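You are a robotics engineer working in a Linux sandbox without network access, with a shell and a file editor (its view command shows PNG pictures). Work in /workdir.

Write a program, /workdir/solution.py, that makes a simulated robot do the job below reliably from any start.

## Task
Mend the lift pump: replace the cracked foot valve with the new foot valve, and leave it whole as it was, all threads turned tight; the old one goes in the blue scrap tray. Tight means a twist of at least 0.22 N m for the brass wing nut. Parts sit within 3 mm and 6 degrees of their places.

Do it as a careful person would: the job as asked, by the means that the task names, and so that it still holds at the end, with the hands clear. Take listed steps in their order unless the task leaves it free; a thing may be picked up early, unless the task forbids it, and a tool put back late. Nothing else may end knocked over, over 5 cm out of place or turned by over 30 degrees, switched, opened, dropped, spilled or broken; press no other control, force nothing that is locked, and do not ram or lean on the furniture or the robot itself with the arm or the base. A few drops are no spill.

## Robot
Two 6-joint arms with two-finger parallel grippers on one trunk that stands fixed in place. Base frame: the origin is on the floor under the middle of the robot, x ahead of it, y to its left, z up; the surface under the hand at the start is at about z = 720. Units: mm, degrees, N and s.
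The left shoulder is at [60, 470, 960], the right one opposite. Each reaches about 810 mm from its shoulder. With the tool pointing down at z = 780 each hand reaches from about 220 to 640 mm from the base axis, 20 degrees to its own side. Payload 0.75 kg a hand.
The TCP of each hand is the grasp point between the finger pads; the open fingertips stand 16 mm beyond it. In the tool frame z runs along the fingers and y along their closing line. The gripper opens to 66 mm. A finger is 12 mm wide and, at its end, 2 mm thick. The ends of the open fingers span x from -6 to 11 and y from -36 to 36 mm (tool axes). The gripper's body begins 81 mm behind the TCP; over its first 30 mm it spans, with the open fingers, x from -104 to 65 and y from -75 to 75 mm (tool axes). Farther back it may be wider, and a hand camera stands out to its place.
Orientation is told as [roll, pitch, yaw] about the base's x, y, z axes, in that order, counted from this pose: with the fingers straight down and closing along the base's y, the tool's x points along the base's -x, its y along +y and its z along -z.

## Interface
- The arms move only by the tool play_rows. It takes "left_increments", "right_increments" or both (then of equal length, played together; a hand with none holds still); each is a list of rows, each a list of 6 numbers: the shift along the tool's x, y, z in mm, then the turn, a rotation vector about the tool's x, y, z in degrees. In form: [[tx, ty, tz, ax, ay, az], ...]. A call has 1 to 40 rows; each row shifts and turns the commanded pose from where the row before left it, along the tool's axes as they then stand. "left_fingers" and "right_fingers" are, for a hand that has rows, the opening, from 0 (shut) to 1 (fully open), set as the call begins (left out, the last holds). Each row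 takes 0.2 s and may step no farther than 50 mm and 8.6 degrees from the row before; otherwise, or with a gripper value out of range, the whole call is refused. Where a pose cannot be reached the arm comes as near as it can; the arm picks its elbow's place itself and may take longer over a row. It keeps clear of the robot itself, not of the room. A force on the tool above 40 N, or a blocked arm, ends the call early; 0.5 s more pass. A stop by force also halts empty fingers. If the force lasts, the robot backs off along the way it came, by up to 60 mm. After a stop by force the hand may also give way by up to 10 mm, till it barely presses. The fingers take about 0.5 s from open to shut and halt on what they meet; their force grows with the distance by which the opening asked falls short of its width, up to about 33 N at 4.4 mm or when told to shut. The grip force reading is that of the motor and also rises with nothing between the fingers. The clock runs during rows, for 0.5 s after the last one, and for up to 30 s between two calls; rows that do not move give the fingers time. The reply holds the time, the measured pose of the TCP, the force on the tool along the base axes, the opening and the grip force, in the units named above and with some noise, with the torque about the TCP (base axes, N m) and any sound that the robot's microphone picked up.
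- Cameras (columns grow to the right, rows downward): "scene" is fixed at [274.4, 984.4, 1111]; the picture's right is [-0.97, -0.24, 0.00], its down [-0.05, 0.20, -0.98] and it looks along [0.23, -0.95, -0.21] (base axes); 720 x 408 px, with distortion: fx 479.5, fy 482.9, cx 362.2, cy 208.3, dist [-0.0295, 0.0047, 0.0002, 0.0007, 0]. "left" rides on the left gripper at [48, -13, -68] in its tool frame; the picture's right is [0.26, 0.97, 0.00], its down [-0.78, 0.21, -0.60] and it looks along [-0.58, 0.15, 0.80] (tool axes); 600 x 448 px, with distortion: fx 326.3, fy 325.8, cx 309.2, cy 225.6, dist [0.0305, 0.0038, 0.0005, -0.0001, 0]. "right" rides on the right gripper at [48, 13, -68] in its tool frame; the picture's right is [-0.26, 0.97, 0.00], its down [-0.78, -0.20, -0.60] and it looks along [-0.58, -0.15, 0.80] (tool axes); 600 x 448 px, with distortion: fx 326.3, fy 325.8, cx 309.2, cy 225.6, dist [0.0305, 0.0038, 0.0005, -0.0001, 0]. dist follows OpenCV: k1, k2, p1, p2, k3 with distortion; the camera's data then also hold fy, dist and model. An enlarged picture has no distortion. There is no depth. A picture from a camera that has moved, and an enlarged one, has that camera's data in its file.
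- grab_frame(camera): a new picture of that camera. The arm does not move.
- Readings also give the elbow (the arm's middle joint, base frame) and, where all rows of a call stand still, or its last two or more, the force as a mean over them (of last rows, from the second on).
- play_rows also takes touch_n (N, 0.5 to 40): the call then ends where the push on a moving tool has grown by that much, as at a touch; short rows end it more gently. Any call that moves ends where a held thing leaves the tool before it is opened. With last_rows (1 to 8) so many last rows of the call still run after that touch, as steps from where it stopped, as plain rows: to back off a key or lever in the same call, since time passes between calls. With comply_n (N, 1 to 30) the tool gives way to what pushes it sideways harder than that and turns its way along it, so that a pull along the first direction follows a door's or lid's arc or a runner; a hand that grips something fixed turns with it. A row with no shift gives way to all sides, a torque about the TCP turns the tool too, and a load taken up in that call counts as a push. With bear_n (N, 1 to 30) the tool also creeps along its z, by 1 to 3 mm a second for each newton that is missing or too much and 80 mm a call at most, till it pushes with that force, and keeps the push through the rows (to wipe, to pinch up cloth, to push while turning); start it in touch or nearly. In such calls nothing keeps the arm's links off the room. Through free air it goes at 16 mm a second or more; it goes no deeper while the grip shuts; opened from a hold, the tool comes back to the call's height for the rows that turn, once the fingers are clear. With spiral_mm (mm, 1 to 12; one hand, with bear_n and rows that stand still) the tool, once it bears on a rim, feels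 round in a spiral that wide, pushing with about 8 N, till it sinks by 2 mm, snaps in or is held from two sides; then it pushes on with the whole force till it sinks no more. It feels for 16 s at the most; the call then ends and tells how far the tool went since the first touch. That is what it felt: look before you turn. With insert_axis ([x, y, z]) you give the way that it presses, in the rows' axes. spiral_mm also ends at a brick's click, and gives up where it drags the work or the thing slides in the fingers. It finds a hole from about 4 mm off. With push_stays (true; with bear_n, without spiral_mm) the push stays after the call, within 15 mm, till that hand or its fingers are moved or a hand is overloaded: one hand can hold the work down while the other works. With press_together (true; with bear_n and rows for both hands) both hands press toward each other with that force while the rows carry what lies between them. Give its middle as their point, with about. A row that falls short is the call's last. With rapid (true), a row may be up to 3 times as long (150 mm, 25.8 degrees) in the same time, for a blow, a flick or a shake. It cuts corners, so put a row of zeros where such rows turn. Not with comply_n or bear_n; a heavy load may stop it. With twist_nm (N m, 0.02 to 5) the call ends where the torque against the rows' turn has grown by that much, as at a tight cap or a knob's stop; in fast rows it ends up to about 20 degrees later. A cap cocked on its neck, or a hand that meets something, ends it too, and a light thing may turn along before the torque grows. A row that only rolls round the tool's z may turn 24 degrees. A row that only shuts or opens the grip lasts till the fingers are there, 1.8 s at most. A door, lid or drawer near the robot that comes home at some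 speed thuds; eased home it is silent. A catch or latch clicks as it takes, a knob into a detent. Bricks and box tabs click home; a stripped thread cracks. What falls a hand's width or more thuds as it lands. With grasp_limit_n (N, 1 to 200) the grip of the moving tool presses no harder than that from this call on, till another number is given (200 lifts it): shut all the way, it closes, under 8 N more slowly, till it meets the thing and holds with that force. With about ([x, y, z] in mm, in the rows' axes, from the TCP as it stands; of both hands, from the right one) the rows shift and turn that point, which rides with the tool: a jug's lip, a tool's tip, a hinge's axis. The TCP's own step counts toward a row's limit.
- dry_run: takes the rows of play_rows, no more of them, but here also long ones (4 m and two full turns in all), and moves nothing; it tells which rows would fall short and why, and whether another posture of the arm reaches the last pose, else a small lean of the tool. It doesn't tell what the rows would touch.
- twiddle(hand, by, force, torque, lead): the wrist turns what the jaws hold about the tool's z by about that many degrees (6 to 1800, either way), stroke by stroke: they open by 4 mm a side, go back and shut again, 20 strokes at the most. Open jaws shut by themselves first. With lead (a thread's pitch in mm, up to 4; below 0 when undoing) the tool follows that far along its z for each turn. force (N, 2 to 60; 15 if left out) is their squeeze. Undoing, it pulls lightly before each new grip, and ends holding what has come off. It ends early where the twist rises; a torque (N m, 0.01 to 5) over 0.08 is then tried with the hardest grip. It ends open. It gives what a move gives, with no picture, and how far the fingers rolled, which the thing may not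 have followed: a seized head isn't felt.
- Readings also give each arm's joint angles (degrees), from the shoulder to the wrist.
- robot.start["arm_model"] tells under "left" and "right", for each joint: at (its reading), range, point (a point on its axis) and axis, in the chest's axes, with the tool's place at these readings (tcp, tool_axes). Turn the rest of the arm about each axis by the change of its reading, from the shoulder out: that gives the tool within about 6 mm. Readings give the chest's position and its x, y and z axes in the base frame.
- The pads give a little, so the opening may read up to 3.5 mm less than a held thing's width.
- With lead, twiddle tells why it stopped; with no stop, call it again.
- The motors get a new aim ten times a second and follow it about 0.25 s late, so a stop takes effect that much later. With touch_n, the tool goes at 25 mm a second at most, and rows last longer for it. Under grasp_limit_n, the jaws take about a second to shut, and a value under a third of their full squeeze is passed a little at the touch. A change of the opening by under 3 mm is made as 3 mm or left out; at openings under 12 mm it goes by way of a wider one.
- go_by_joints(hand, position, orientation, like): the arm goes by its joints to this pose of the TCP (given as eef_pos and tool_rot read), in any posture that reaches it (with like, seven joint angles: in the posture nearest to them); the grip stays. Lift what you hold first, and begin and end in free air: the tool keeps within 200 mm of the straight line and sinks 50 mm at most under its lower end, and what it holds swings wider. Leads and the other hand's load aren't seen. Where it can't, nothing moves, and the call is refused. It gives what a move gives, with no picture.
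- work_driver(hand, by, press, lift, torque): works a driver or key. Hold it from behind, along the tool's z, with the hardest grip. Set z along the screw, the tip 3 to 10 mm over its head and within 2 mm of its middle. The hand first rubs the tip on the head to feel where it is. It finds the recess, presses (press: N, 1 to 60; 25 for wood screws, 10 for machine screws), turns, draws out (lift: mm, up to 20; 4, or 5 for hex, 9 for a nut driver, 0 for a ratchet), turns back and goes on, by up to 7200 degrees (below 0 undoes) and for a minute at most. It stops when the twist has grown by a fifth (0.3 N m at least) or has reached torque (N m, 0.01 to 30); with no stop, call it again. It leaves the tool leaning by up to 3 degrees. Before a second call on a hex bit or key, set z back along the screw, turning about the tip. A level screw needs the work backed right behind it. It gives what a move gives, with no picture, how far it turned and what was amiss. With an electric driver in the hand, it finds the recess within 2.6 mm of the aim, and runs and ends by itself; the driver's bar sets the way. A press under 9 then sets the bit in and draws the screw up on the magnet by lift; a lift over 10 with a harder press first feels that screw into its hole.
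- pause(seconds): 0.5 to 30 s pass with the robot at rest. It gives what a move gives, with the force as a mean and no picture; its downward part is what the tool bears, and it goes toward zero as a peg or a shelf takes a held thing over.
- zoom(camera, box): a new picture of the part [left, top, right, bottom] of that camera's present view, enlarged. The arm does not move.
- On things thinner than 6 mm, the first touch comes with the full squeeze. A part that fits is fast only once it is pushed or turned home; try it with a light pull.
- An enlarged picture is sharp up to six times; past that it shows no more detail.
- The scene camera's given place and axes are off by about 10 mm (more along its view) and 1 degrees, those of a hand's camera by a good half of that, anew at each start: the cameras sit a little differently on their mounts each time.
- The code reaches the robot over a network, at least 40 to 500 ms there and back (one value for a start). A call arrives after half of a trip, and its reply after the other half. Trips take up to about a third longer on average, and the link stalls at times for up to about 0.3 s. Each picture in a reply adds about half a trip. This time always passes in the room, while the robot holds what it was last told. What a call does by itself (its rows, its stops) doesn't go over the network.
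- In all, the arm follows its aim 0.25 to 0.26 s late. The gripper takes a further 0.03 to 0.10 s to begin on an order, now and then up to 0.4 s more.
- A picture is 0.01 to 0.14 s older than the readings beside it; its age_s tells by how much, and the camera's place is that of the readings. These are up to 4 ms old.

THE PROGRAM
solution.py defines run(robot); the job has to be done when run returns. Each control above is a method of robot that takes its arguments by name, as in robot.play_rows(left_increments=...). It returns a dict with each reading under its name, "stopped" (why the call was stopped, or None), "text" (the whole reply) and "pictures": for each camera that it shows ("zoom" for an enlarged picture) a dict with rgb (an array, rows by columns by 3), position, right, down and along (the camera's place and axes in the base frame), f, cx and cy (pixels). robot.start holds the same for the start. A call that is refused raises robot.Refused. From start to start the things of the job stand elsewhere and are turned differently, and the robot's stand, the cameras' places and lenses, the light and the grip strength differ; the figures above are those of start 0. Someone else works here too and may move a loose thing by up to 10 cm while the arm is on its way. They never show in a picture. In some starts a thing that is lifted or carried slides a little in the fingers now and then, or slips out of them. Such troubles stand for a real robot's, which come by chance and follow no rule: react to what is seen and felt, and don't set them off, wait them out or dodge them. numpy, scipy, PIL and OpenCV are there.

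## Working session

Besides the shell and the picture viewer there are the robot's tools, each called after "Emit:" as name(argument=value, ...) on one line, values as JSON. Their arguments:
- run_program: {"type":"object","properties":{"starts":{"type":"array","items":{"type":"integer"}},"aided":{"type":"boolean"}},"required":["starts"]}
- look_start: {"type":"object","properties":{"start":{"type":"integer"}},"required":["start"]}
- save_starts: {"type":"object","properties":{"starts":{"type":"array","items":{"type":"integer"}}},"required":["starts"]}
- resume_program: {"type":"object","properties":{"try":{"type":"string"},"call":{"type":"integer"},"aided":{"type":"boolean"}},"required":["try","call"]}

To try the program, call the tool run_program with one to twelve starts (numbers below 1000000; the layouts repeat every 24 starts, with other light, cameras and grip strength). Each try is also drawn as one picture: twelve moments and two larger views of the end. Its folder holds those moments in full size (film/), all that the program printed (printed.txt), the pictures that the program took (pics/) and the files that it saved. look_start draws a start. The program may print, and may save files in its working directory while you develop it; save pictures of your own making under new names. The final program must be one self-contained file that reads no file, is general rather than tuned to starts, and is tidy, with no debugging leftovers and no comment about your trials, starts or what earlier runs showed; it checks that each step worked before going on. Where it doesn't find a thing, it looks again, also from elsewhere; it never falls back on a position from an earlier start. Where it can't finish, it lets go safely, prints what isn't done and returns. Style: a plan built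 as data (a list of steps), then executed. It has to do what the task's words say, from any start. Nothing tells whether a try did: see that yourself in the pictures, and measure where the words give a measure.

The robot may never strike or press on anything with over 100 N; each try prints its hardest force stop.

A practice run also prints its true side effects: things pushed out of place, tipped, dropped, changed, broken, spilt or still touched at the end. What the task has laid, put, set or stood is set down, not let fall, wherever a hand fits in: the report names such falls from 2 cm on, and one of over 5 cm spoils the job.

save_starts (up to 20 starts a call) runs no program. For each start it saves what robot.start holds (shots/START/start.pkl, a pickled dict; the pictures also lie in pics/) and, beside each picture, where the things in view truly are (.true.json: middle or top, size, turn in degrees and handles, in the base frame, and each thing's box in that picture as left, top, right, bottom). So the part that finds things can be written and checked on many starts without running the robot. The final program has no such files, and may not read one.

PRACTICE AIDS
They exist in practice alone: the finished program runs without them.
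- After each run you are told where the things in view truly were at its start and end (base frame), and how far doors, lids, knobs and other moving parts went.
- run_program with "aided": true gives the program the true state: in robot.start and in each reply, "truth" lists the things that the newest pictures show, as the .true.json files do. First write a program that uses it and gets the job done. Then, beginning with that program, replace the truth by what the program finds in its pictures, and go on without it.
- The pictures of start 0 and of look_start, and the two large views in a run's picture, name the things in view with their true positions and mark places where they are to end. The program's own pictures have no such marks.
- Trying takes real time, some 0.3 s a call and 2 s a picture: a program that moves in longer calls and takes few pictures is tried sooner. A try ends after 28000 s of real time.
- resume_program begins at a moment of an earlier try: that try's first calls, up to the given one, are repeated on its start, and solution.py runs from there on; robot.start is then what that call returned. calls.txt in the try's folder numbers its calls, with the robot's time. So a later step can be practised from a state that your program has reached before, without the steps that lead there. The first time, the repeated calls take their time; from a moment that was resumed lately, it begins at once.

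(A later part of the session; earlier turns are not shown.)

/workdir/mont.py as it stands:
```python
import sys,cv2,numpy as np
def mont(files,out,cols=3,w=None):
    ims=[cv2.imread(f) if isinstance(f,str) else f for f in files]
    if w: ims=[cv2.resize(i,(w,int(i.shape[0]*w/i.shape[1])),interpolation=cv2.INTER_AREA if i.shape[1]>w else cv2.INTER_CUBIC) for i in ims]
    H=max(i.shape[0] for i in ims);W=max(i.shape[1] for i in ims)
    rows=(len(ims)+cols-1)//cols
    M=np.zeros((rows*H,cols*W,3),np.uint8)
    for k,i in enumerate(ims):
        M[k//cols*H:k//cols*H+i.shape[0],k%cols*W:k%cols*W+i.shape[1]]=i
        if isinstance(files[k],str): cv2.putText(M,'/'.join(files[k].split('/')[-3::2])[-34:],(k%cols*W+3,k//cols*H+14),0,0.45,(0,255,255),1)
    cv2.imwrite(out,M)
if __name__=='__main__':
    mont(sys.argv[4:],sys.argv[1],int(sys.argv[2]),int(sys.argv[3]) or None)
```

```bash
cd /workdir && cat src/h_*.py
```

```text
# ---------------------------------------------------------------- the job

TIGHT_READING = 0.65  # N m at the wrist, its friction included: well over the 0.22 that a nut needs
BARREL_LIFT, BARREL_EXIT = 34.0, (-100, 0, 5)
NUTS = ("left nut", "right nut")
LEANING_ON_NUT = GRIPS["nut"]._replace(tips=3, forward=3, opening=34)


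def start_looking(robot):
    """Finds the pump, takes the nearer arm for the work, and learns where its camera sits."""
    arms = [Arm(robot, hand) for hand in ("left", "right")]
    for view, doubt in first_views(robot, arms):
        fit = find_pump(view, raised(view.given, -TABLE_Z), doubt, (500, 0), 550, range(0, 360, 45))
        if fit:
            break
    else:
        raise Trouble("the pump is nowhere to be seen")
    arm, idle = sorted(arms, key=lambda a: norm(a.shoulder[:2] - fit.pump[:2, 3]))
    if abs(idle.tool[1, 3] - idle.shoulder[1]) > 100:
        idle.move(hand_at(380, idle.shoulder[1], max(idle.tool[2, 3] - TIP[2], 300), 0))
    arm.calibration = Calibration(arm.chain, raised(fit.pump, TABLE_Z), arm.given_mount, np.eye(6))
    return arm


def first_views(robot, arms):
    """Pictures of the table, from more and more places, with how far off each camera may be."""
    scene, hand = [10, 10, 12, 1, 1, 1], [10, 10, 10, 3, 3, 3]
    yield View(robot.start["pictures"]["scene"]), scene
    yield View(robot.grab_frame(camera="scene")["pictures"]["scene"]), scene
    for share in (0.7, 0.35, 1.0):
        for arm in arms:
            arm.move(hand_at(330, share * arm.shoulder[1], 330, 0))
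            yield arm.picture()[0], hand


class Job(Handler):
    """The steps of the repair. Each raises Trouble unless it has worked."""

    def measure_pump(self):
        """Learns where the camera sits on the hand, and where the hand truly is, from all sides of the pump."""
        arm, bench = self.arm, self.bench
        for x, y, yaw in ((-150, 0, 0), (-130, 130, -60), (-130, -130, 60), (-220, 0, 0)):
            arm.move(hand_at(x, y, 280, yaw), opening=FULL_OPENING)
            shots = [(arm.picture(), arm.opening)]
            arm.grip(24)
            shots.append((arm.picture(), arm.opening))
            arm.grip(FULL_OPENING)
            mount = find_mount([(shot[0], opening) for shot, opening in shots], arm.given_mount)
            (view, q), _ = shots[0]
            fit = mount and find_pump(view, arm.calibration.tool(q) @ mount[0], [4, 4, 4, 3, 3, 3], (0, 0), 250, (0, -25, 25))
            if fit:
                break
        else:
            raise Trouble("the hand's camera does not find the pump")
        arm.calibration = Calibration(arm.chain, inv(arm.calibration.stand()) @ fit.pump, *mount)
        good = "base" in bench.look(self.anchors(), shot=(view, q), eye=inv(fit.pump) @ fit.camera)
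        for x, y, tips, yaw in ((-60, 130, 225, -75), (-90, -110, 225, 75), (-120, 0, 190, 0)):
            bench.travel(hand_at(x, y, tips, yaw))
            good += "base" in bench.look(self.anchors(), 12)
        if good < 3:
            raise Trouble("the pictures of the pump do not agree")

    def take_off(self, name, loosen):
        """Frees a part from the pump, unless it is free already, and stands it on the table."""
        if self.held != name and not self.is_loose(name):
            loosen(self, name)
        self.park(name)

    def pull_off(self, knob):
        """The knob is a push fit: it draws the plunger up to the head, then comes off."""
        arm, bench = self.arm, self.bench
        self.reach_for(knob, rise=SEATS[knob][2, 3] + PLUNGER_STROKE + 32 - bench.where(knob)[2, 3])
        self.hold(knob)
        start = raised(arm.tool, SEATS[knob][2, 3] - bench.where(knob)[2, 3])
        bench.put("plunger", raised(SEATS["plunger"], PLUNGER_STROKE))
        arm.load = 4.0
        arm.feel(raised(start, PLUNGER_STROKE))
        arm.load = 0.0
        for pull in (15, 20, 25, 30, 34):
            if arm.bear(pull, 5, start) or arm.tool[2, 3] > start[2, 3] + PLUNGER_STROKE + 12:
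                break
        if arm.tool[2, 3] < start[2, 3] + PLUNGER_STROKE + 8:
            bench.put(knob, raised(SEATS[knob], PLUNGER_STROKE))
            raise Trouble("the knob does not come off")
        arm.move(raised(start, PLUNGER_STROKE + 32))
        self.check_hold()

    def lower_plunger(self):
        """Pushes the plunger down by its rod, harder and harder, till it stands on the foot valve."""
        arm, bench, seat = self.arm, self.bench, SEATS["plunger"]
        for _ in range(4):
            self.reach_for("plunger", [seat], 0)
            bottom = raised(arm.tool, seat[2, 3] - bench.where("plunger")[2, 3])
            arm.load = -4.0
            arm.feel(bottom, speed=25)
            arm.load = 0.0
            for force in (8, 12, 16, 20, 24):
                before = arm.tool[2, 3]
                arm.bear(-force, over=bottom)
                if arm.tool[2, 3] < bottom[2, 3] + 1 and arm.tool[2, 3] > before - 1:
                    break
            bench.put("plunger", raised(seat, max(0, arm.tool[2, 3] - bottom[2, 3])))
            self.back_off()
            if self.sight("plunger") and self.in_seat("plunger", 2.5):
                return
        raise Trouble("the plunger does not go down")

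    def nut_grasp(self, nut, way):
        """The grasp across a nut's wings that leaves the wrist most room to turn this way, leant if it is far off."""
        arm, there = self.arm, self.bench.where(nut)
        for grip in (GRIPS["nut"], LEANING_ON_NUT):
            tools = [arm.within_reach(there @ hand_at(0, 0, grip.tips, yaw, 0, grip.forward)) for yaw in grip.yaws]
            tool = min((T for T in tools if abs(arm.roll_at(T)) < arm.ROLL), key=lambda T: way * arm.roll_at(T))
            if not leans(tool):
                break
        over_head = apply(tool, TIP)[2] - SEATS[nut][2, 3]
        return grip, inv(there) @ raised(tool, max(0, GRIPS["nut"].tips - over_head))

    def grip_nut(self, nut, way):
        """Takes a nut anew for a stroke this way. Upright fingers just roll back round it; leaning ones are lifted."""
        grip, grasp = self.nut_grasp(nut, way)
        at_nut = norm(gap(self.arm.tool, self.bench.where(nut) @ grasp)[:3]) < 14
        if at_nut and grip == GRIPS["nut"]:
            self.roll_back(nut, way)
        else:
            if at_nut:
                self.back_off()
            self.close_in(nut, lambda: self.nut_grasp(nut, way))
        self.shut_on(nut)

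    def roll_back(self, nut, way):
        arm, bench = self.arm, self.bench
        arm.relax()
        arm.grip(GRIPS["nut"].opening)
        for first in (True, False):
            goal = bench.where(nut) @ self.nut_grasp(nut, way)[1]
            angle = arm.roll_at(goal) - arm.roll_at(arm.tool)
            if abs(angle) > 6:
                arm.roll(angle)
            if first and not self.sight(nut):
                raise Trouble(f"the {nut} is not seen on its tie rod")
        arm.touch_up(goal)

    def angle_to(self, nut, height):
        """How far a nut has to turn on its thread to get to a height."""
        return (height - self.bench.where(nut)[2, 3]) / PITCH * 360

    def turn(self, nut, angle, **options):
        """Turns the gripped nut by this angle, or as far as the wrist can. Gives why it stopped, if it did.

        Leaning fingers would climb up the nut as it turns, so they bear down on it.
        """
        arm, bench = self.arm, self.bench
        if leans(arm.tool):
            arm.bear(-3, 1)
        before, there = arm.q[5], bench.where(nut)
        stopped = arm.roll(np.clip(angle, -arm.ROLL - before, arm.ROLL - before), **options)
        done = arm.q[5] - before
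        height = np.clip(there[2, 3] + PITCH * done / 360, SEATS[nut][2, 3], THREAD_TOP)
        bench.put(nut, upright(*SEATS[nut][:2, 3], height, yaw_of(there) + done))
        return stopped

    def comes_off(self, nut):
        """Tries a light pull on the gripped nut."""
        arm, bench = self.arm, self.bench
        arm.relax()
        tool, there = arm.tool, bench.where(nut)
        arm.bear(9 if leans(tool) else 7)
        if arm.tool[2, 3] < tool[2, 3] + 5:
            arm.relax()
            return False
        bench.put(nut, arm.tool @ inv(tool) @ there)
        self.hold(nut)
        arm.feel(raised(tool, 30))
        return True

    def unscrew(self, nut):
        """Turns a nut till a pull takes it off. Leaning fingers, which would cock a free nut, try it more often."""
        arm = self.arm
        for stroke in range(40):
            if stroke == 0 or arm.q[5] > arm.ROLL - 20:
                self.grip_nut(nut, 1)
            self.turn(nut, max(self.angle_to(nut, THREAD_TOP) - 150, 45) if leans(arm.tool) else 360)
            if self.angle_to(nut, THREAD_TOP) < 430 and self.comes_off(nut):
                return self.check_hold()
        raise Trouble(f"the {nut} does not come off")

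    def lift_out(self, barrel):
        """Lifts the barrel till its head is off the tie rods, then draws it out between them."""
        arm, bench = self.arm, self.bench
        for name in ("head", "plunger"):
            bench.put(name, bench.where(barrel) @ inv(SEATS[barrel]) @ SEATS[name], barrel)
        self.reach_for(barrel, rise=BARREL_LIFT)
        self.hold(barrel)
        goal = arm.tool
        for _ in range(3):
            goal[2, 3] = arm.tool[2, 3] + SEATS[barrel][2, 3] + BARREL_LIFT - bench.where(barrel)[2, 3]
            arm.feel(goal)
            arm.touch_up(goal)
            self.check_hold()
            if bench.where("head")[2, 3] > ROD_TOP + 7:
                return arm.move(shifted(arm.tool, BARREL_EXIT), speed=80)
        raise Trouble("the barrel does not come up")

    def is_scrapped(self):
        there = self.bench.where("old valve")
        return self.held != "old valve" and self.bench.over_tray(middle_of("old valve", there)) and there[2, 3] < 35

    def scrap_old_valve(self):
        bench, name = self.bench, "old valve"
        if self.held != name:
            if self.is_scrapped() and not stands(bench.where(name)):
                return
            self.find("tray")
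        self.pick_up(name)
        for _ in range(5):
            tray = bench.where("tray")
            places = [T for x in (0, -6, 6) for y in (0, -15, 15) for T in any_way_round(tray @ upright(x, y, TRAY_FLOOR))[::3]]
            place = self.easiest(name, places, strain=0.3)
            bench.travel(self.tool_for(name, raised(place, 90)))
            self.locate("tray")
            if norm(gap(tray, bench.where("tray"))[:2]) < 12:
                break
        else:
            raise Trouble("the hand could not be lined up with the tray")
        self.set_down(name, bench.where("tray") @ inv(tray) @ place)
        self.locate(name)
        if not self.is_scrapped():
            raise Trouble("the old valve is not in the tray")

    def fit_in(self, name, hover, force, within):
        """Takes a round part, lines it up this high over its seat, and lowers it in."""
        arm, bench = self.arm, self.bench
        self.pick_up(name, any_way_round(SEATS[name]))
        seat = self.easiest(name, any_way_round(raised(SEATS[name], hover + 10))) @ pose((0, 0, -hover - 10))
        bench.travel(self.tool_for(name, raised(seat, hover + 10)))
        for _ in range(4):
            self.line_up(name, raised(seat, hover), 1.1, self.anchors())
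            over = arm.tool
            if self.insert(name, seat, force, within):
                bench.put(name, bench.where(name))
                return self.back_off()
            arm.feel(over)
        raise Trouble(f"the {name} does not go into its place")

    def seat_new_valve(self):
        self.fit_in("new valve", 18, 4, 2.5)
        if not (self.sight("new valve") and self.in_seat("new valve")):
            raise Trouble("the new valve is not in its seat")

    def head_is_threaded(self):
        """Whether both ears of the head are down over the tie rods, not hanging on their ends."""
        if "head" not in self.bench.look({"head": HANGING}, 5):
            raise Trouble("the head is not seen")
        return apply(self.bench.where("head"), [(0, side * ROD_Y, 0) for side in SIDES])[:, 2].max() < ROD_TOP - 2

    def thread_head(self):
        """Lowers the barrel till the head that rides on it has taken both tie rods."""
        arm, bench = self.arm, self.bench
        for _ in range(5):
            self.line_up("head", upright(0, 0, ROD_TOP + 6), 0.8)
            over, riding = arm.tool, bench.places["head"]
            arm.feel(raised(over, ROD_TOP - 6 - bench.where("head")[2, 3]), speed=20)
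            for radius in (2.0, 3.5, None):
                if self.head_is_threaded():
                    return
                if radius:
                    arm.rub(radius)
            arm.feel(over)
            bench.places["head"] = riding
        raise Trouble("the head does not go over the tie rods")

    def seat_barrel(self):
        arm, bench, name = self.arm, self.bench, "barrel"
        if self.held != name and not self.is_loose(name):
            self.lift_out(name)
        self.pick_up(name, [SEATS[name]], BARREL_LIFT)
        over = raised(SEATS["head"], BARREL_LIFT)
        bench.travel(shifted(self.tool_for("head", over), BARREL_EXIT))
        self.check_hold()
        arm.move(raised(self.tool_for("head", over), 5), speed=60)
        self.thread_head()
        for _ in range(4):
            arm.feel(self.tool_for(name, raised(SEATS[name], 12)), speed=20)
            if self.insert(name, SEATS[name], 6, 2.5):
                break
        else:
            raise Trouble("the barrel does not go into its seat")
        for part in ("head", name):
            bench.put(part, bench.where(part))
        bench.put("plunger", SEATS["plunger"])
        self.back_off()
        if not all(self.sight(part) and self.in_seat(part) for part in ("head", name)):
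            raise Trouble("the barrel and its head are not down")

    def start_nut(self, nut):
        """Sets a nut on its tie rod and turns it till the thread holds."""
        arm, bench = self.arm, self.bench
        if self.held != nut and not self.is_loose(nut):
            self.unscrew(nut)
        ways = any_way_round(upright(*SEATS[nut][:2, 3], THREAD_TOP))
        self.pick_up(nut, ways[::3], 25)
        start = self.easiest(nut, [T for T in ways if -10 < arm.roll_at(self.tool_for(nut, T)) < 160])
        bench.travel(self.tool_for(nut, raised(start, 25)))
        for _ in range(5):
            self.line_up(nut, raised(start, 8), 1.0, self.anchors())
            over = arm.tool
            if not self.insert(nut, start, 6, 1.3):
                arm.feel(raised(over, 4))
                continue
            self.turn(nut, -80 if leans(arm.tool) else -180)
            if not self.comes_off(nut):
                return
        raise Trouble(f"the {nut} does not take its thread")

    def run_down(self, nut):
        """Runs a nut down to just over the head, which one tight nut alone would tip."""
        stopped = None
        for _ in range(20):
            self.grip_nut(nut, -1)
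            angle = self.angle_to(nut, SEATS[nut][2, 3] + 0.15)
            if angle > (-300 if stopped else -70):
                return self.back_off()
            stopped = self.turn(nut, angle, twist_nm=0.25)
        raise Trouble(f"the {nut} does not run down")

    def is_tight(self, nut):
        """Turns the gripped nut on in small steps till the wrist feels the full twist."""
        for _ in range(20):
            if abs(self.arm.reading("wrist_torque")[2]) > TIGHT_READING:
                return True
            self.turn(nut, -4)
        return False

    def tighten(self, nut):
        for _ in range(20):
            self.grip_nut(nut, -1)
            near = self.bench.where(nut)[2, 3] < SEATS[nut][2, 3] + 2
            if self.turn(nut, -360, step=10 if near else 23, twist_nm=0.25) and self.is_tight(nut):
                break
        else:
            raise Trouble(f"the {nut} does not get tight")
        self.back_off()
        if not (self.sight(nut) and self.in_seat(nut, 1.5)):
            raise Trouble(f"the {nut} is tight but not down")

    def put_knob_on(self):
        self.arm.heard.clear()
        if self.held == "knob" or self.is_loose("knob"):
            self.fit_in("knob", 23, 8, 8)

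    def press_knob(self):
        """Presses on the knob with shut fingertips, harder and harder, till it snaps home."""
        arm, bench = self.arm, self.bench
        tip = bench.where("knob")[2, 3] + SKINS["knob"][:, 2].max()
        top = arm.within_reach(hand_at(0, 0, tip, yaw_of(arm.tool), forward=TIP[0]))
        bench.travel(raised(top, 12), 0)
        self.adjust(raised(top, 8), 1.5, "knob")
        arm.feel(top, speed=20)
        for force in (8, 14, 20, 26, 31, 35):
            if any("snap" in sound for sound in arm.heard) or arm.bear(-force, 4, top):
                break
        arm.relax()
        arm.move(raised(top, 30), speed=60)
        arm.grip(FULL_OPENING)
        if not (self.sight("knob") and self.in_seat("knob", 2.5)):
            raise Trouble("the knob is not home")

    def check_tray(self):
        for name in ("tray", "old valve"):
            self.find(name)
        if not self.is_scrapped():
            self.scrap_old_valve()

    def inspect(self):
        """Looks the pump over from three sides, and leaves the hand clear of all."""
        bench, parts = self.bench, ["barrel", "head", "knob", *NUTS]
        seen = set()
        for x, y, yaw in ((-90, -110, 60), (-60, 130, -75), (-130, 0, 0)):
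            bench.travel(hand_at(x, y, 250, yaw))
            seen |= set(bench.look({name: ON_ROD if name in NUTS else SHIFTED for name in parts}))
        for name in parts:
            askew = name in ("barrel", "head") and abs(yaw_of(bench.where(name))) > 6
            if name not in seen or askew or not self.in_seat(name, 3):
                raise Trouble(f"the {name} is not in its place")

    def let_go(self):
        """Leaves the hand empty and clear when the job cannot be finished."""
        if self.held and self.arm.opening > 3:
            self.lay_aside()
        else:
            self.back_off()
        self.bench.travel(hand_at(-130, 0, 250, 0))


PLAN = [
    ("measure the pump", Job.measure_pump),
    ("find the new valve", Job.find, "new valve"),
    ("find the tray", Job.find, "tray"),
    ("pull the knob off", Job.take_off, "knob", Job.pull_off),
    ("push the plunger down", Job.lower_plunger),
    ("unscrew the left wing nut", Job.take_off, "left nut", Job.unscrew),
    ("unscrew the right wing nut", Job.take_off, "right nut", Job.unscrew),
    ("lift off the barrel with its head and plunger", Job.take_off, "barrel", Job.lift_out),
    ("lay the cracked valve in the tray", Job.scrap_old_valve),
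    ("seat the new valve", Job.seat_new_valve),
    ("put the barrel back with its head and plunger", Job.seat_barrel),
    ("start the left wing nut", Job.start_nut, "left nut"),
    ("run the left wing nut down", Job.run_down, "left nut"),
    ("start the right wing nut", Job.start_nut, "right nut"),
    ("screw the right wing nut tight", Job.tighten, "right nut"),
    ("screw the left wing nut tight", Job.tighten, "left nut"),
    ("try the right wing nut again", Job.tighten, "right nut"),
    ("put the knob on the plunger", Job.put_knob_on),
    ("press the knob home", Job.press_knob),
    ("see that the cracked valve lies in the tray", Job.check_tray),
    ("look the pump over", Job.inspect),
]
TRIES = 6


def attempt(job, step, things, refused):
    """Tries a step till it works. Gives the last trouble if it never does."""
    trouble = None
    for number in range(TRIES):
        try:
            if trouble:
                job.recover(trouble, afresh=number % 2 == 0)
            step(job, *things)
            return None
        except (Trouble, refused) as error:
            trouble = error
            print(f"  {trouble}")
    return trouble


def run(robot):
    try:
        job = Job(start_looking(robot))
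    except (Trouble, robot.Refused) as trouble:
        return print(f"Nothing is done: {trouble}.")
    for number, (words, step, *things) in enumerate(PLAN):
        print(words)
        trouble = attempt(job, step, things, robot.Refused)
        if trouble:
            attempt(job, Job.let_go, (), robot.Refused)
            return print(f"Stopped: {trouble}. Not done: {'; '.join(words for words, *_ in PLAN[number:])}.")
    print("The pump is mended and the cracked valve lies in the tray.")
```

```bash
cd /workdir && cat mk.sh dev.py hooks.py scen.py plan.py rp.py sm.sh ln.sh ed.py
```

```text
#!/bin/bash
cd /workdir; ./build.sh "$(cat scen.py)
$(cat plan.py)"
# development helpers: logging proxy, overlays
import pickle, os, sys, time
OUT=open('log.txt','w') if os.getcwd()!='/workdir' else sys.stdout
def log(*a):
    print(*[np.round(x,2) if isinstance(x,(np.ndarray,float,np.floating)) else x for x in a],file=OUT,flush=True)
np.set_printoptions(suppress=True,linewidth=200,precision=2)
class Proxy:
    def __init__(s,robot): s.pump=None; s.r=robot; s.start=robot.start; s.Refused=robot.Refused; s.n=0; s.truth={}; s.calls=[]; s.see(robot.start)
    def see(s,r):
        for t in r.get('truth') or []:
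            if 'centre' in t: s.truth.setdefault(t['name'],[]).append(t)
    def __getattr__(s,name):
        def f(**k):
            r=getattr(s.r,name)(**k); s.n+=1; s.truth={} if r.get('truth') else s.truth; s.see(r)

            extra=[l for l in r['text'].split('\n') if not l.startswith(('left_','right_','chest','clock','left joints','right joints','taken'))]
            if extra and name!='zoom': log(f'   [{s.n}] {name}:',' | '.join(extra))
            return r
        return f
def draw(fit,s=1):
    l=fit.outline; im=cv2.resize(l.view.rgb[...,::-1],None,fx=s,fy=s,interpolation=cv2.INTER_CUBIC)
    for u,ok in zip(l.view.project(l.placed(fit.bodies)),fit.hits):
        cv2.circle(im,tuple(np.round(((u+.5)*s-.5)*16).astype(int)),12,(255,255,0) if ok else (255,0,255),-1,cv2.LINE_AA,4)
    return im
def wire(view,bodies,s=2,im=None):
    if im is None: im=cv2.resize(view.rgb[...,::-1],None,fx=s,fy=s,interpolation=cv2.INTER_CUBIC)
    for hulls,T in bodies:
        o=inv(T)[:3,3]
        for h in hulls:
            a,b=h.points[h.outline(o).T]
            if not len(a) or h.paint==DARK: continue
            P=np.vstack([p+(q-p)*np.linspace(0,1,2+int(np.linalg.norm(q-p)*1.0))[:,None] for p,q in zip(a,b)])
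            C=apply(T,P);d=np.linalg.norm(C,axis=1);k=cast(bodies,C/d[:,None])[0]>d-0.7
            for u in view.project(C[k&(C[:,2]>10)]):
                if abs(u).max()<3000: cv2.circle(im,tuple(np.round(((u+.5)*s-.5)*16).astype(int)),8,(255,255,0),-1,cv2.LINE_AA,4)
    return im
def szoom(robot,P,half,name,cam=None):
    c=cam or robot.start['pictures']['scene'];d=np.array(P)-c['position'];z=d@c['along'];u=c['cx']+c['f']*(d@c['right'])/z;v=c['cy']+c['f']*(d@c['down'])/z;h=half*c['f']/z
    r=robot.zoom(camera='scene',box=[int(max(0,u-h*1.76)),int(max(0,v-h)),int(min(720,u+h*1.76)),int(min(408,v+h))])
    cv2.imwrite(f'z{robot.n:04d}_{name}.png',r['pictures']['zoom']['rgb'][...,::-1]);return r

# ---- dev hooks
import traceback
PUMP=[None]
def truth_now(job,only=None,near=None):
    r=job.arm.robot
    for n,ts in r.truth.items():
        for t in ts:
            if r.pump is None and n=='pump head': r.pump=upright(*t['centre'][:2],720,t['yaw']+90)
    if r.pump is None: return
    for n,ts in r.truth.items():
        if any(w in n for w in only or ('pump','valve','wing','tray')):
            for t in ts:
                p=apply(inv(r.pump),t['centre'])
                if near is None or len(ts)==1 or norm(p[:2]-near[:2,3])<60: log('        truth',n,p[:2],'z',np.array(t['foot_top_z'])-720,'yaw',wrap(t['yaw']+90-yaw_of(r.pump)),'tilt',t['tilt'])
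_play=Arm.play
def play(a,aims,opening=None,**o):
    s=_play(a,aims,opening,**o);T=a.tool;who='<'.join(f.name for f in traceback.extract_stack()[-5:-1][::-1] if f.name not in('follow','play','run','attempt','<module>'))
    log(f'[{a.robot.n}] t={a.reply["clock"]:.0f}',who,'tips',apply(T,(0,0,16)),'yaw',round(yaw_of(T)),'q6',round(a.q[5]),'lean',round(lean_of(T),1),'lag',a.aim-a.q,'F',np.round(a.reading('ft_force')).astype(int),'Tz',a.reading('wrist_torque')[2],'w',a.opening,*([s] if s else []))
    return s
Arm.play=play
_fit=Bench.fit
def fit_(b,*a,**k):
    f=_fit(b,*a,**k);b._fits.append(f);return f
_look=Bench.look
def look(b,loose,error=4.0,guesses=({},),shot=None,eye=None):
    shot=shot or b.arm.picture();cal=b.arm.calibration;x0=cal.camera(shot[1]);b._fits=[]
    who=traceback.extract_stack()[-2].name;b.arm.robot.looks=getattr(b.arm.robot,'__dict__').get('looks',0)+1
    if RECORD and (not any(s is ON_ROD for s in loose.values()) or b.arm.robot.looks%4==0):
        v=shot[0];names={id(globals()[k]):k for k in ('SEATED','SHIFTED','ON_ROD','SLIDING','ON_TABLE','RIDING','HANGING','IN_HAND') if k in globals()}
        pickle.dump(dict(bench=_plain(b),arm=_plain(b.arm),png=cv2.imencode('.png',v.rgb)[1],focal=v.focal,centre=v.centre,q=shot[1],loose={k:names.get(id(s),s) for k,s in loose.items()},error=error,guesses=guesses,eye=eye,who=who,truth=b.arm.robot.truth,pump=b.arm.robot.pump),open(f'look{b.arm.robot.n:04d}_{b.arm.robot.looks}.pkl','wb'))
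    t=time.process_time()
    seen=_look(b,loose,error,guesses,shot,eye);fits=b._fits;b._fits=[]
    first=max([f for f in fits if f.names[0]==fits[0].names[0]],key=lambda f:f.merit(f.own[f.names[0]])+3*(f is fits[0]));n=b.arm.robot.n;who='<'.join(f.name for f in traceback.extract_stack()[-6:-1][::-1] if f.name[0]!='<')
    log(f'[{n}] LOOK',who,seen,'cam',six(inv(x0)@cal.camera(shot[1])),{m:first.count(i) for i,m in enumerate(first.names)},f'{time.process_time()-t:.1f}s')
    for m in list(loose)[:2 if b.riders(HAND) else 1]:
        if m in seen: log('       ',m,np.r_[b.where(m)[:3,3],yaw_of(b.where(m))],'tilt',round(tilt_of(b.where(m))),b.where(m)[:2,2]*57.3,*(['hold',b.places[m][:3,3],b.places[m][:2,2]*57.3] if b.carriers.get(m)==HAND else []))
    if loose: truth_now(b,[kind_of(m) for m in [list(loose)[0],*b.riders(list(loose)[0])]],b.where(list(loose)[0]) if list(loose)[0] in b.places else None)
    tag=f'{n:04d}_{(list(loose) or ["base"])[0].replace(" ","")}'
    cv2.imwrite(f'f{tag}.jpg',draw(first),[1,88])
    return seen
Bench.fit,Bench.look=fit_,look
def _plain(o):
    if isinstance(o,Proxy): return ('@robot',)
    if isinstance(o,Grip): return ('@grip',*o)
    if type(o).__name__ in ('Bench','Arm','Chain','Calibration','Job'): return ('@obj',type(o).__name__,{k:_plain(v) for k,v in o.__dict__.items() if not(k=='arm' and type(o).__name__=='Bench')})
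    if isinstance(o,dict): return {k:_plain(v) for k,v in o.items() if k!='pictures'}
    return o
def _live(o,robot):
    if isinstance(o,tuple) and len(o) and isinstance(o[0],str) and o[0]=='@robot': return robot
    if isinstance(o,tuple) and len(o) and isinstance(o[0],str) and o[0]=='@grip': return Grip(*o[1:])
    if isinstance(o,tuple) and len(o) and isinstance(o[0],str) and o[0]=='@obj':
        x=object.__new__(globals()[o[1]]);x.__dict__.update({k:_live(v,robot) for k,v in o[2].items()});return x
    if isinstance(o,dict): return {k:_live(v,robot) for k,v in o.items()}
    return o
def ckpt(job,name):
    r=job.arm.robot
    pickle.dump((_plain(job),r.n,r.start['pictures']['scene'],r.pump),open(f'ck_{name}.pkl','wb'));log('CKPT',name,'call',r.n)
def restore(robot,path):
    d,n,scene,pump=pickle.load(open(path,'rb'));robot=Proxy(robot);robot.n=n;robot.pump=pump
    robot.start=dict(robot.start);robot.start['pictures']={**(robot.start.get('pictures') or {}),'scene':scene}
    job=_live(d,robot);job.bench.arm=job.arm
    return job
def peek(job,P,half,name):
    return szoom(job.arm.robot,apply(inv(job.arm.calibration.stand()),P),half,name)
def peek_hand(job,half,name,up=80):
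    r=job.arm.robot;v=View(r.start['pictures']['scene']);T=job.arm.tool
    if not hasattr(job,'_fix'):
        f=find_pump(v,raised(v.given,-720),[10,10,12,1,1,1],(500,0),550,range(0,360,45));job._fix=inv(f.pump)@f.camera@inv(v.given)
    P=apply(inv(job._fix),T[:3,3]+[0,0,up]);z=View(szoom(r,P,half,name)['pictures']['zoom']);C=inv(job._fix@z.given)
    pickle.dump(dict(rgb=z.rgb,focal=z.focal,centre=z.centre,C=C,tool=T,opening=job.arm.opening),open(f'hand{r.n:04d}.pkl','wb'))
def dev_run(robot,path=None,first=0,last=99,tries=6,plan=None):
    t0=time.time()
    job=restore(robot,path) if path else Job(start_looking(Proxy(robot)))
    for i,(words,step,*things) in list(enumerate(plan or PLAN))[first:last+1]:
        ckpt(job,i);log('=====',i,words,f'real {time.time()-t0:.0f}')
        for k in range(tries):
            try:
                if k: job.recover(trouble,k%2==0)
                step(job,*things);break
            except Exception as e:
                trouble=e;log('TROUBLE',i,repr(e));log(traceback.format_exc());print('trouble',i,e);ckpt(job,f'fail{i}_{k}')
                try: peek(job,job.arm.tool[:3,3]*[1,1,0]+[0,0,110],170,'trouble')
                except Exception: pass
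                if not isinstance(e,Trouble): return job
        else: print('failed',i,words);return job
    ckpt(job,i+1);log(f'real {time.time()-t0:.0f}');print('done');return job
START=int(os.getcwd().split('start')[-1]) if 'start' in os.getcwd() else 0
RECORD=True
def dropper(name,x,y,h,lean=0):
    done=[]
    def step(job):
        if not done:
            job.pick_up(name)
            T=job.easiest(name,[T for T in [upright(x,y,h,yaw)@pose(turn=(0,lean,0)) for yaw in range(0,360,20)] if job.arm.can_take(job.tool_for(name,T))])
            job.bench.travel(job.tool_for(name,T));done.append(1)
            job.arm.play([job.arm.aim]*6,66);raise Slip('dev drop')
        job.park(name);log('STOOD',name);truth_now(job,[kind_of(name)])
    return (f'drop {name} {x} {y} {h} {lean}',step)
def drops(name,n,seed):
    r=np.random.default_rng(seed);out=[]
    for k in range(n):
        x,y=[(-110,r.uniform(-120,120)),(r.uniform(-60,0),r.choice([-1,1])*r.uniform(75,130)),(-150,r.uniform(-100,100))][k%3]
        out.append(dropper(name,round(x),round(y),round(r.uniform(60,170)) if k%3!=1 else 190,round(r.uniform(-30,30)) if k%3!=1 else 0))
    return out
def low_drops(name,n,seed):
    r=np.random.default_rng(seed)
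    return [dropper(name,round(r.uniform(-170,-120)),round(r.uniform(-100,100)),round(r.uniform(18,45)),round(r.choice([-1,1])*r.uniform(35,48))) for k in range(n)]
def rod_drops(name,n,seed):
    r=np.random.default_rng(seed);S=SEATS[name][:3,3];top={'nut':168,'knob':196,'valve':55}[kind_of(name)]
    return [dropper(name,round(S[0]+r.normal(0,2+3*(k%2))),round(S[1]+r.normal(0,2+4*(k%2))-8*(k%2)*np.sign(S[1])),round(top+r.uniform(0,28))) for k in range(n)]
def run(robot):
    if START in (16,): dev_run(robot,plan=PLAN[:5]+rod_drops('knob',6,START))
    elif START in (20,22): dev_run(robot,plan=PLAN[:6]+rod_drops('left nut',8,START))
    elif START in (21,5): dev_run(robot,plan=PLAN[:6]+drops('left nut',6,START))
    elif START in (23,): dev_run(robot,plan=PLAN[:9]+rod_drops('new valve',6,START))
    else: dev_run(robot)
# offline replay helpers
import sys,glob,pickle
src=open('/workdir/solution.py').read();exec(src)
RECORD=False
class FakeRobot:
    n=0;truth={};pump=None
def load(f):
    r=pickle.load(open(f,'rb'));rob=FakeRobot();b=_live(r['bench'],rob);b.arm=_live(r['arm'],rob);rob.truth=r['truth'];rob.pump=r['pump']
    if not hasattr(b.arm.chain,'ranges'): b.arm.chain.ranges=np.array([[-175,175],[-104,70],[2,178],[-175,175],[-105,126],[-175,175.]])
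    if not hasattr(b.arm.chain,'signs'): b.arm.chain.signs=np.ones(6)
    v=object.__new__(View);v.focal,v.centre=r['focal'],r['centre'];v.rgb=cv2.imdecode(r['png'],1);v.size=np.array(v.rgb.shape[1::-1])
    v.image=cv2.GaussianBlur(v.rgb.astype(np.float32),(0,0),.6);v.maps=paint_maps(v.image)
    j=Job(b.arm);j.bench=b;r['loose']={k:globals()[s] if isinstance(s,str) else s for k,s in r['loose'].items()}
    return j,(v,r['q']),r
Bench.look=_look;Bench.fit=_fit
def loadck(f):
    d,n,scene,pump=pickle.load(open(f,'rb'));job=_live(d,FakeRobot());job.bench.arm=job.arm;return job
#!/bin/bash
# summary of a run
for d in $(ls -d runs/$1_* | sort -V); do echo "== $d $(grep ===== $d/log.txt | tail -1) $(grep -c . $d/calls.txt) calls"; grep "TROUBLE\|heard\|left the tool;\|went since" $d/log.txt | grep -v "heard: pop$\|heard: snap$\|^\[" | cut -c1-150; done
#!/bin/bash
# usage: ln.sh rundir a,b : compact log by line numbers
sed -n $2p runs/$1/log.txt | grep -v "^  File\|^    [a-z~_]\|^Traceback\|^$\|CKPT\|^<run\|^ *[~^]*$" | sed -E "s/ +/ /g; s/\[ /[/g; s/ \]/]/g; s/cam \[[^]]*\]//; s/'//g; s/<dev_run//; s/sight<locate<is_still_there<//" | ( [ -n "$LAG" ] && cat || sed -E 's/lag \[[^]]*\]//' ) | grep -v "the hardest at [0-9]* N$" | cut -c1-${W:-160}
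def sub(path, old, new):
    s=open(path).read()
    assert s.count(old)==1, (path, old, s.count(old))
    open(path,'w').write(s.replace(old,new))
def between(path, a, b, new):
    s=open(path).read()
    assert s.count(a)==1, (path,a,s.count(a))
    i=s.index(a); j=s.index(b,i) if b else len(s)
    open(path,'w').write(s[:i]+new+s[j:])
```

```bash
cd /workdir && cat build.sh; ./sm.sh 033; grep -n "TROUBLE\|=====" runs/033_start5/log.txt; ls runs/033_start5 | head -80
```

```text
#!/bin/bash
# usage: build.sh 'python code of run()'
cd /workdir; cat src/[a-h]_*.py dev.py hooks.py > solution.py; echo "$1" >> solution.py; python -m py_compile solution.py
== runs/033_start5 ===== 4 push the plunger down real 91 52 calls
TROUBLE 4 KeyError('plunger')
== runs/033_start7 ===== 20 look the pump over real 2966 1075 calls
== runs/033_start16 ===== 10 drop knob 3 2 204 0 real 537 230 calls
TROUBLE 5 Slip('dev drop')
   [84] play_rows: heard: thud
TROUBLE 6 Slip('dev drop')
TROUBLE 7 Slip('dev drop')
TROUBLE 8 Slip('dev drop')
   [173] play_rows: heard: thud
TROUBLE 9 Slip('dev drop')
TROUBLE 10 Slip('dev drop')
== runs/033_start20 ===== 8 drop left nut -2 50 187 0 real 719 519 calls
TROUBLE 4 Trouble('the hand could not be lined up with the plunger')
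TROUBLE 6 Slip('dev drop')
TROUBLE 7 Slip('dev drop')
TROUBLE 8 Trouble('the hand could not be lined up with the left nut')
TROUBLE 8 Trouble('the hand could not be lined up with the left nut')
TROUBLE 8 Trouble('the hand could not be lined up with the left nut')
TROUBLE 8 Trouble('the hand could not be lined up with the left nut')
TROUBLE 8 Trouble('the hand could not be lined up with the left nut')
TROUBLE 8 Trouble('the hand could not be lined up with the left nut')
== runs/033_start21 ===== 8 drop left nut -150 40 84 -19 real 642 321 calls
   [167] play_rows: heard: thud
TROUBLE 6 Slip('dev drop')
   [224] play_rows: stops so far: 1, the hardest at 40 N | stopped in row 4 (left hand): the held thing left the tool; the commanded pose is now the m
TROUBLE 6 Slip('a part slipped out of the fingers')
   [245] play_rows: heard: thud | stops so far: 1, the hardest at 40 N
TROUBLE 7 Slip('dev drop')
TROUBLE 8 Trouble('the joints cannot go that way')
TROUBLE 8 Trouble('the joints cannot go that way')
TROUBLE 8 Trouble('the joints cannot go that way')
TROUBLE 8 Trouble('the joints cannot go that way')
TROUBLE 8 Trouble('the joints cannot go that way')
TROUBLE 8 Trouble('the joints cannot go that way')
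== runs/033_start22 ===== 13 drop left nut -7 49 182 0 real 2524 885 calls
   [173] play_rows: heard: thud, thud
TROUBLE 6 Slip('dev drop')
   [259] play_rows: heard: thud | stops so far: 1, the hardest at 40 N
TROUBLE 7 Slip('dev drop')
   [392] play_rows: stops so far: 1, the hardest at 40 N | stopped in row 5 (left hand): the held thing left the tool; the commanded pose is now the m
TROUBLE 7 Slip('a part slipped out of the fingers')
TROUBLE 8 Slip('dev drop')
   [476] play_rows: heard: thud | stops so far: 1, the hardest at 40 N
TROUBLE 9 Slip('dev drop')
   [500] play_rows: stops so far: 2, the hardest at 42 N | stopped in row 5 (left hand): the held thing left the tool; the commanded pose is now the m
TROUBLE 9 Slip('a part slipped out of the fingers')
TROUBLE 10 Slip('dev drop')
   [569] play_rows: stops so far: 2, the hardest at 42 N | stopped in row 40 (left hand): the held thing left the tool; the commanded pose is now the 
TROUBLE 10 Slip('a part slipped out of the fingers')
   [701] play_rows: stops so far: 2, the hardest at 42 N | stopped in row 3 (left hand): the held thing left the tool; the commanded pose is now the m
TROUBLE 10 Slip('a part slipped out of the fingers')
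TROUBLE 11 Slip('dev drop')
TROUBLE 12 Slip('dev drop')
   [761] play_rows: heard: thud | stops so far: 2, the hardest at 42 N
TROUBLE 13 Slip('dev drop')
== runs/033_start23 ===== 11 drop new valve 2 1 75 0 real 809 372 calls
TROUBLE 9 Slip('dev drop')
TROUBLE 10 Slip('dev drop')
TROUBLE 11 Cramped('the hand has no room at the new valve')
TROUBLE 11 Cramped('the hand has no room at the new valve')
TROUBLE 11 Cramped('the hand has no room at the new valve')
TROUBLE 11 Cramped('the hand has no room at the new valve')
TROUBLE 11 Cramped('the hand has no room at the new valve')
TROUBLE 11 Cramped('the hand has no room at the new valve')
== runs/033_start24 ===== 20 look the pump over real 1541 687 calls
== runs/033_start31 ===== 20 look the pump over real 2400 1023 calls
TROUBLE 12 Trouble('the arm did not get to where it was sent')
TROUBLE 12 Trouble('the arm did not get to where it was sent')
TROUBLE 12 Trouble('the arm did not get to where it was sent')
== runs/033_start55 ===== 20 look the pump over real 2310 947 calls
TROUBLE 12 Trouble('the arm was stopped: stopped in row 6 (right hand): the force on the tool passed its limit at 40 N (the readings are from after th
TROUBLE 12 Trouble('the arm did not get to where it was sent')
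   [933] play_rows: heard: snap | stops so far: 1, the hardest at 40 N
== runs/033_start79 ===== 10 put the barrel back with its head and plunger real 1153 576 calls
TROUBLE 10 Trouble('the barrel does not go into its seat')
TROUBLE 10 Trouble('the barrel does not go into its seat')
TROUBLE 10 Trouble('the arm was stopped: stopped in row 5 (right hand): the force on the tool passed its limit at 40 N (the readings are from after th
TROUBLE 10 Trouble('the arm was stopped: stopped in row 5 (right hand): the force on the tool passed its limit at 40 N (the readings are from after th
TROUBLE 10 Trouble('the arm was stopped: stopped in row 5 (right hand): the force on the tool passed its limit at 40 N (the readings are from after th
TROUBLE 10 Trouble('the barrel does not go into its seat')
2:===== 0 measure the pump real 1
22:===== 1 find the new valve real 25
28:===== 2 find the tray real 29
35:===== 3 pull the knob off real 36
68:===== 4 push the plunger down real 91
93:TROUBLE 4 KeyError('plunger')
calls.txt
ck_0.pkl
ck_1.pkl
ck_2.pkl
ck_3.pkl
ck_4.pkl
ck_fail4_0.pkl
f0005_head.jpg
f0007_head.jpg
f0009_head.jpg
f0011_head.jpg
f0013_newvalve.jpg
f0017_tray.jpg
f0019_knob.jpg
f0021_knob.jpg
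f0029_knob.jpg
f0031_knob.jpg
f0037_knob.jpg
f0039_plunger.jpg
f0041_plunger.jpg
f0043_plunger.jpg
f0045_plunger.jpg
f0047_plunger.jpg
f0049_plunger.jpg
film
film.png
log.txt
look0005_1.pkl
look0007_2.pkl
look0009_3.pkl
look0011_4.pkl
look0013_5.pkl
look0017_6.pkl
look0019_7.pkl
look0021_8.pkl
look0029_9.pkl
look0031_10.pkl
look0037_11.pkl
look0039_12.pkl
look0041_13.pkl
look0043_14.pkl
look0045_15.pkl
look0047_16.pkl
look0049_17.pkl
pics
printed.txt
solution.py
z0052_trouble.png
```

```bash
cd /workdir && W=190 ./ln.sh 033_start5 66,94; python mont.py v/m.png 3 600 runs/033_start5/f0039_plunger.jpg runs/033_start5/f0041_plunger.jpg runs/033_start5/f0043_plunger.jpg runs/033_start5/f0045_plunger.jpg runs/033_start5/f0047_plunger.jpg runs/033_start5/f0049_plunger.jpg
```

```text
 truth red pump knob [-138. -117.] z [0. 37.] yaw -20.0 tilt 0
===== 4 push the plunger down real 91
[38] t=73 move<travel<close_in tips [1.87 -0.72 276.54] yaw -45 q6 -29 lean 0.5  F [-12 5 -4] Tz -0.16 w 33.9
[39] LOOK close_in<reach_for [plunger, head, base]  {plunger: (31, 20), head: (107, 95), barrel: (3, 3), base: (128, 120)} 1.3s
 plunger [-0.02 -0.07 108.48 0.] tilt 0 [-0.01 -0.04]
 truth pump plunger [1. -1.] z [117. 249.] yaw 0.0 tilt 1
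[40] t=78 settle<adjust<close_in tips [2.44 -3.37 243.85] yaw -45 q6 -29 lean 0.4  F [1 -1 3] Tz 0.12 w 33.9
[41] LOOK close_in<reach_for [plunger, head, base]  {plunger: (29, 20), head: (112, 94), barrel: (2, 2), base: (111, 99)} 1.4s
 plunger [0.05 -0.12 89.9 -0.] tilt 0 [0.03 -0.03]
 truth pump plunger [1. -1.] z [117. 249.] yaw 0.0 tilt 1
[42] t=81 move<travel<close_in tips [-0.15 -0.29 249.75] yaw -45 q6 -28 lean 0.3  F [10 -4 1] Tz -0.13 w 33.9
[43] LOOK close_in<reach_for [plunger, head, base]  {plunger: (35, 20), head: (111, 95), barrel: (4, 4), base: (127, 114)} 1.4s
 plunger [-0.09 -0.07 89.46 -0.] tilt 0 [-0.02 0.02]
 truth pump plunger [1. -1.] z [117. 249.] yaw 0.0 tilt 1
[44] t=85 settle<adjust<close_in tips [1.77 -1.1 224.78] yaw -45 q6 -28 lean 0.1  F [-1 -1 2] Tz 0.08 w 33.9
[45] LOOK close_in<reach_for [plunger, head, base]  {plunger: (32, 19), head: (132, 109), barrel: (4, 4), base: (118, 97)} 1.6s
 plunger [0.06 -0.11 80.8 -0.] tilt 0 [0.03 -0.02]
 truth pump plunger [1. -1.] z [117. 249.] yaw 0.0 tilt 1
[46] t=88 move<travel<close_in tips [0.83 -3.76 238.96] yaw -45 q6 -28 lean 0.5  F [-10 3 -3] Tz 0.08 w 33.9
[47] LOOK close_in<reach_for [plunger, head, base]  {plunger: (26, 17), head: (120, 99), barrel: (4, 4), base: (122, 112)} 1.5s
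 plunger [-0.03 -0.19 81.27 -0.] tilt 0 [0.01 -0.02]
 truth pump plunger [1. -1.] z [117. 249.] yaw 0.0 tilt 1
[48] t=93 settle<adjust<close_in tips [2.1 -3.05 217.78] yaw -45 q6 -29 lean 0.1  F [2 -1 3] Tz 0.13 w 33.9
[49] LOOK close_in<reach_for [head, base]  {plunger: (36, 18), head: (122, 99), barrel: (4, 4), base: (110, 95)} 1.7s
 truth pump plunger [1. -1.] z [117. 249.] yaw 0.0 tilt 1
[50] t=98 move<travel<watch tips [-104.11 60.27 171.1] yaw -30 q6 -17 lean 0.2  F [1 -1 3] Tz -0.11 w 65.9
TROUBLE 4 KeyError(plunger)
```

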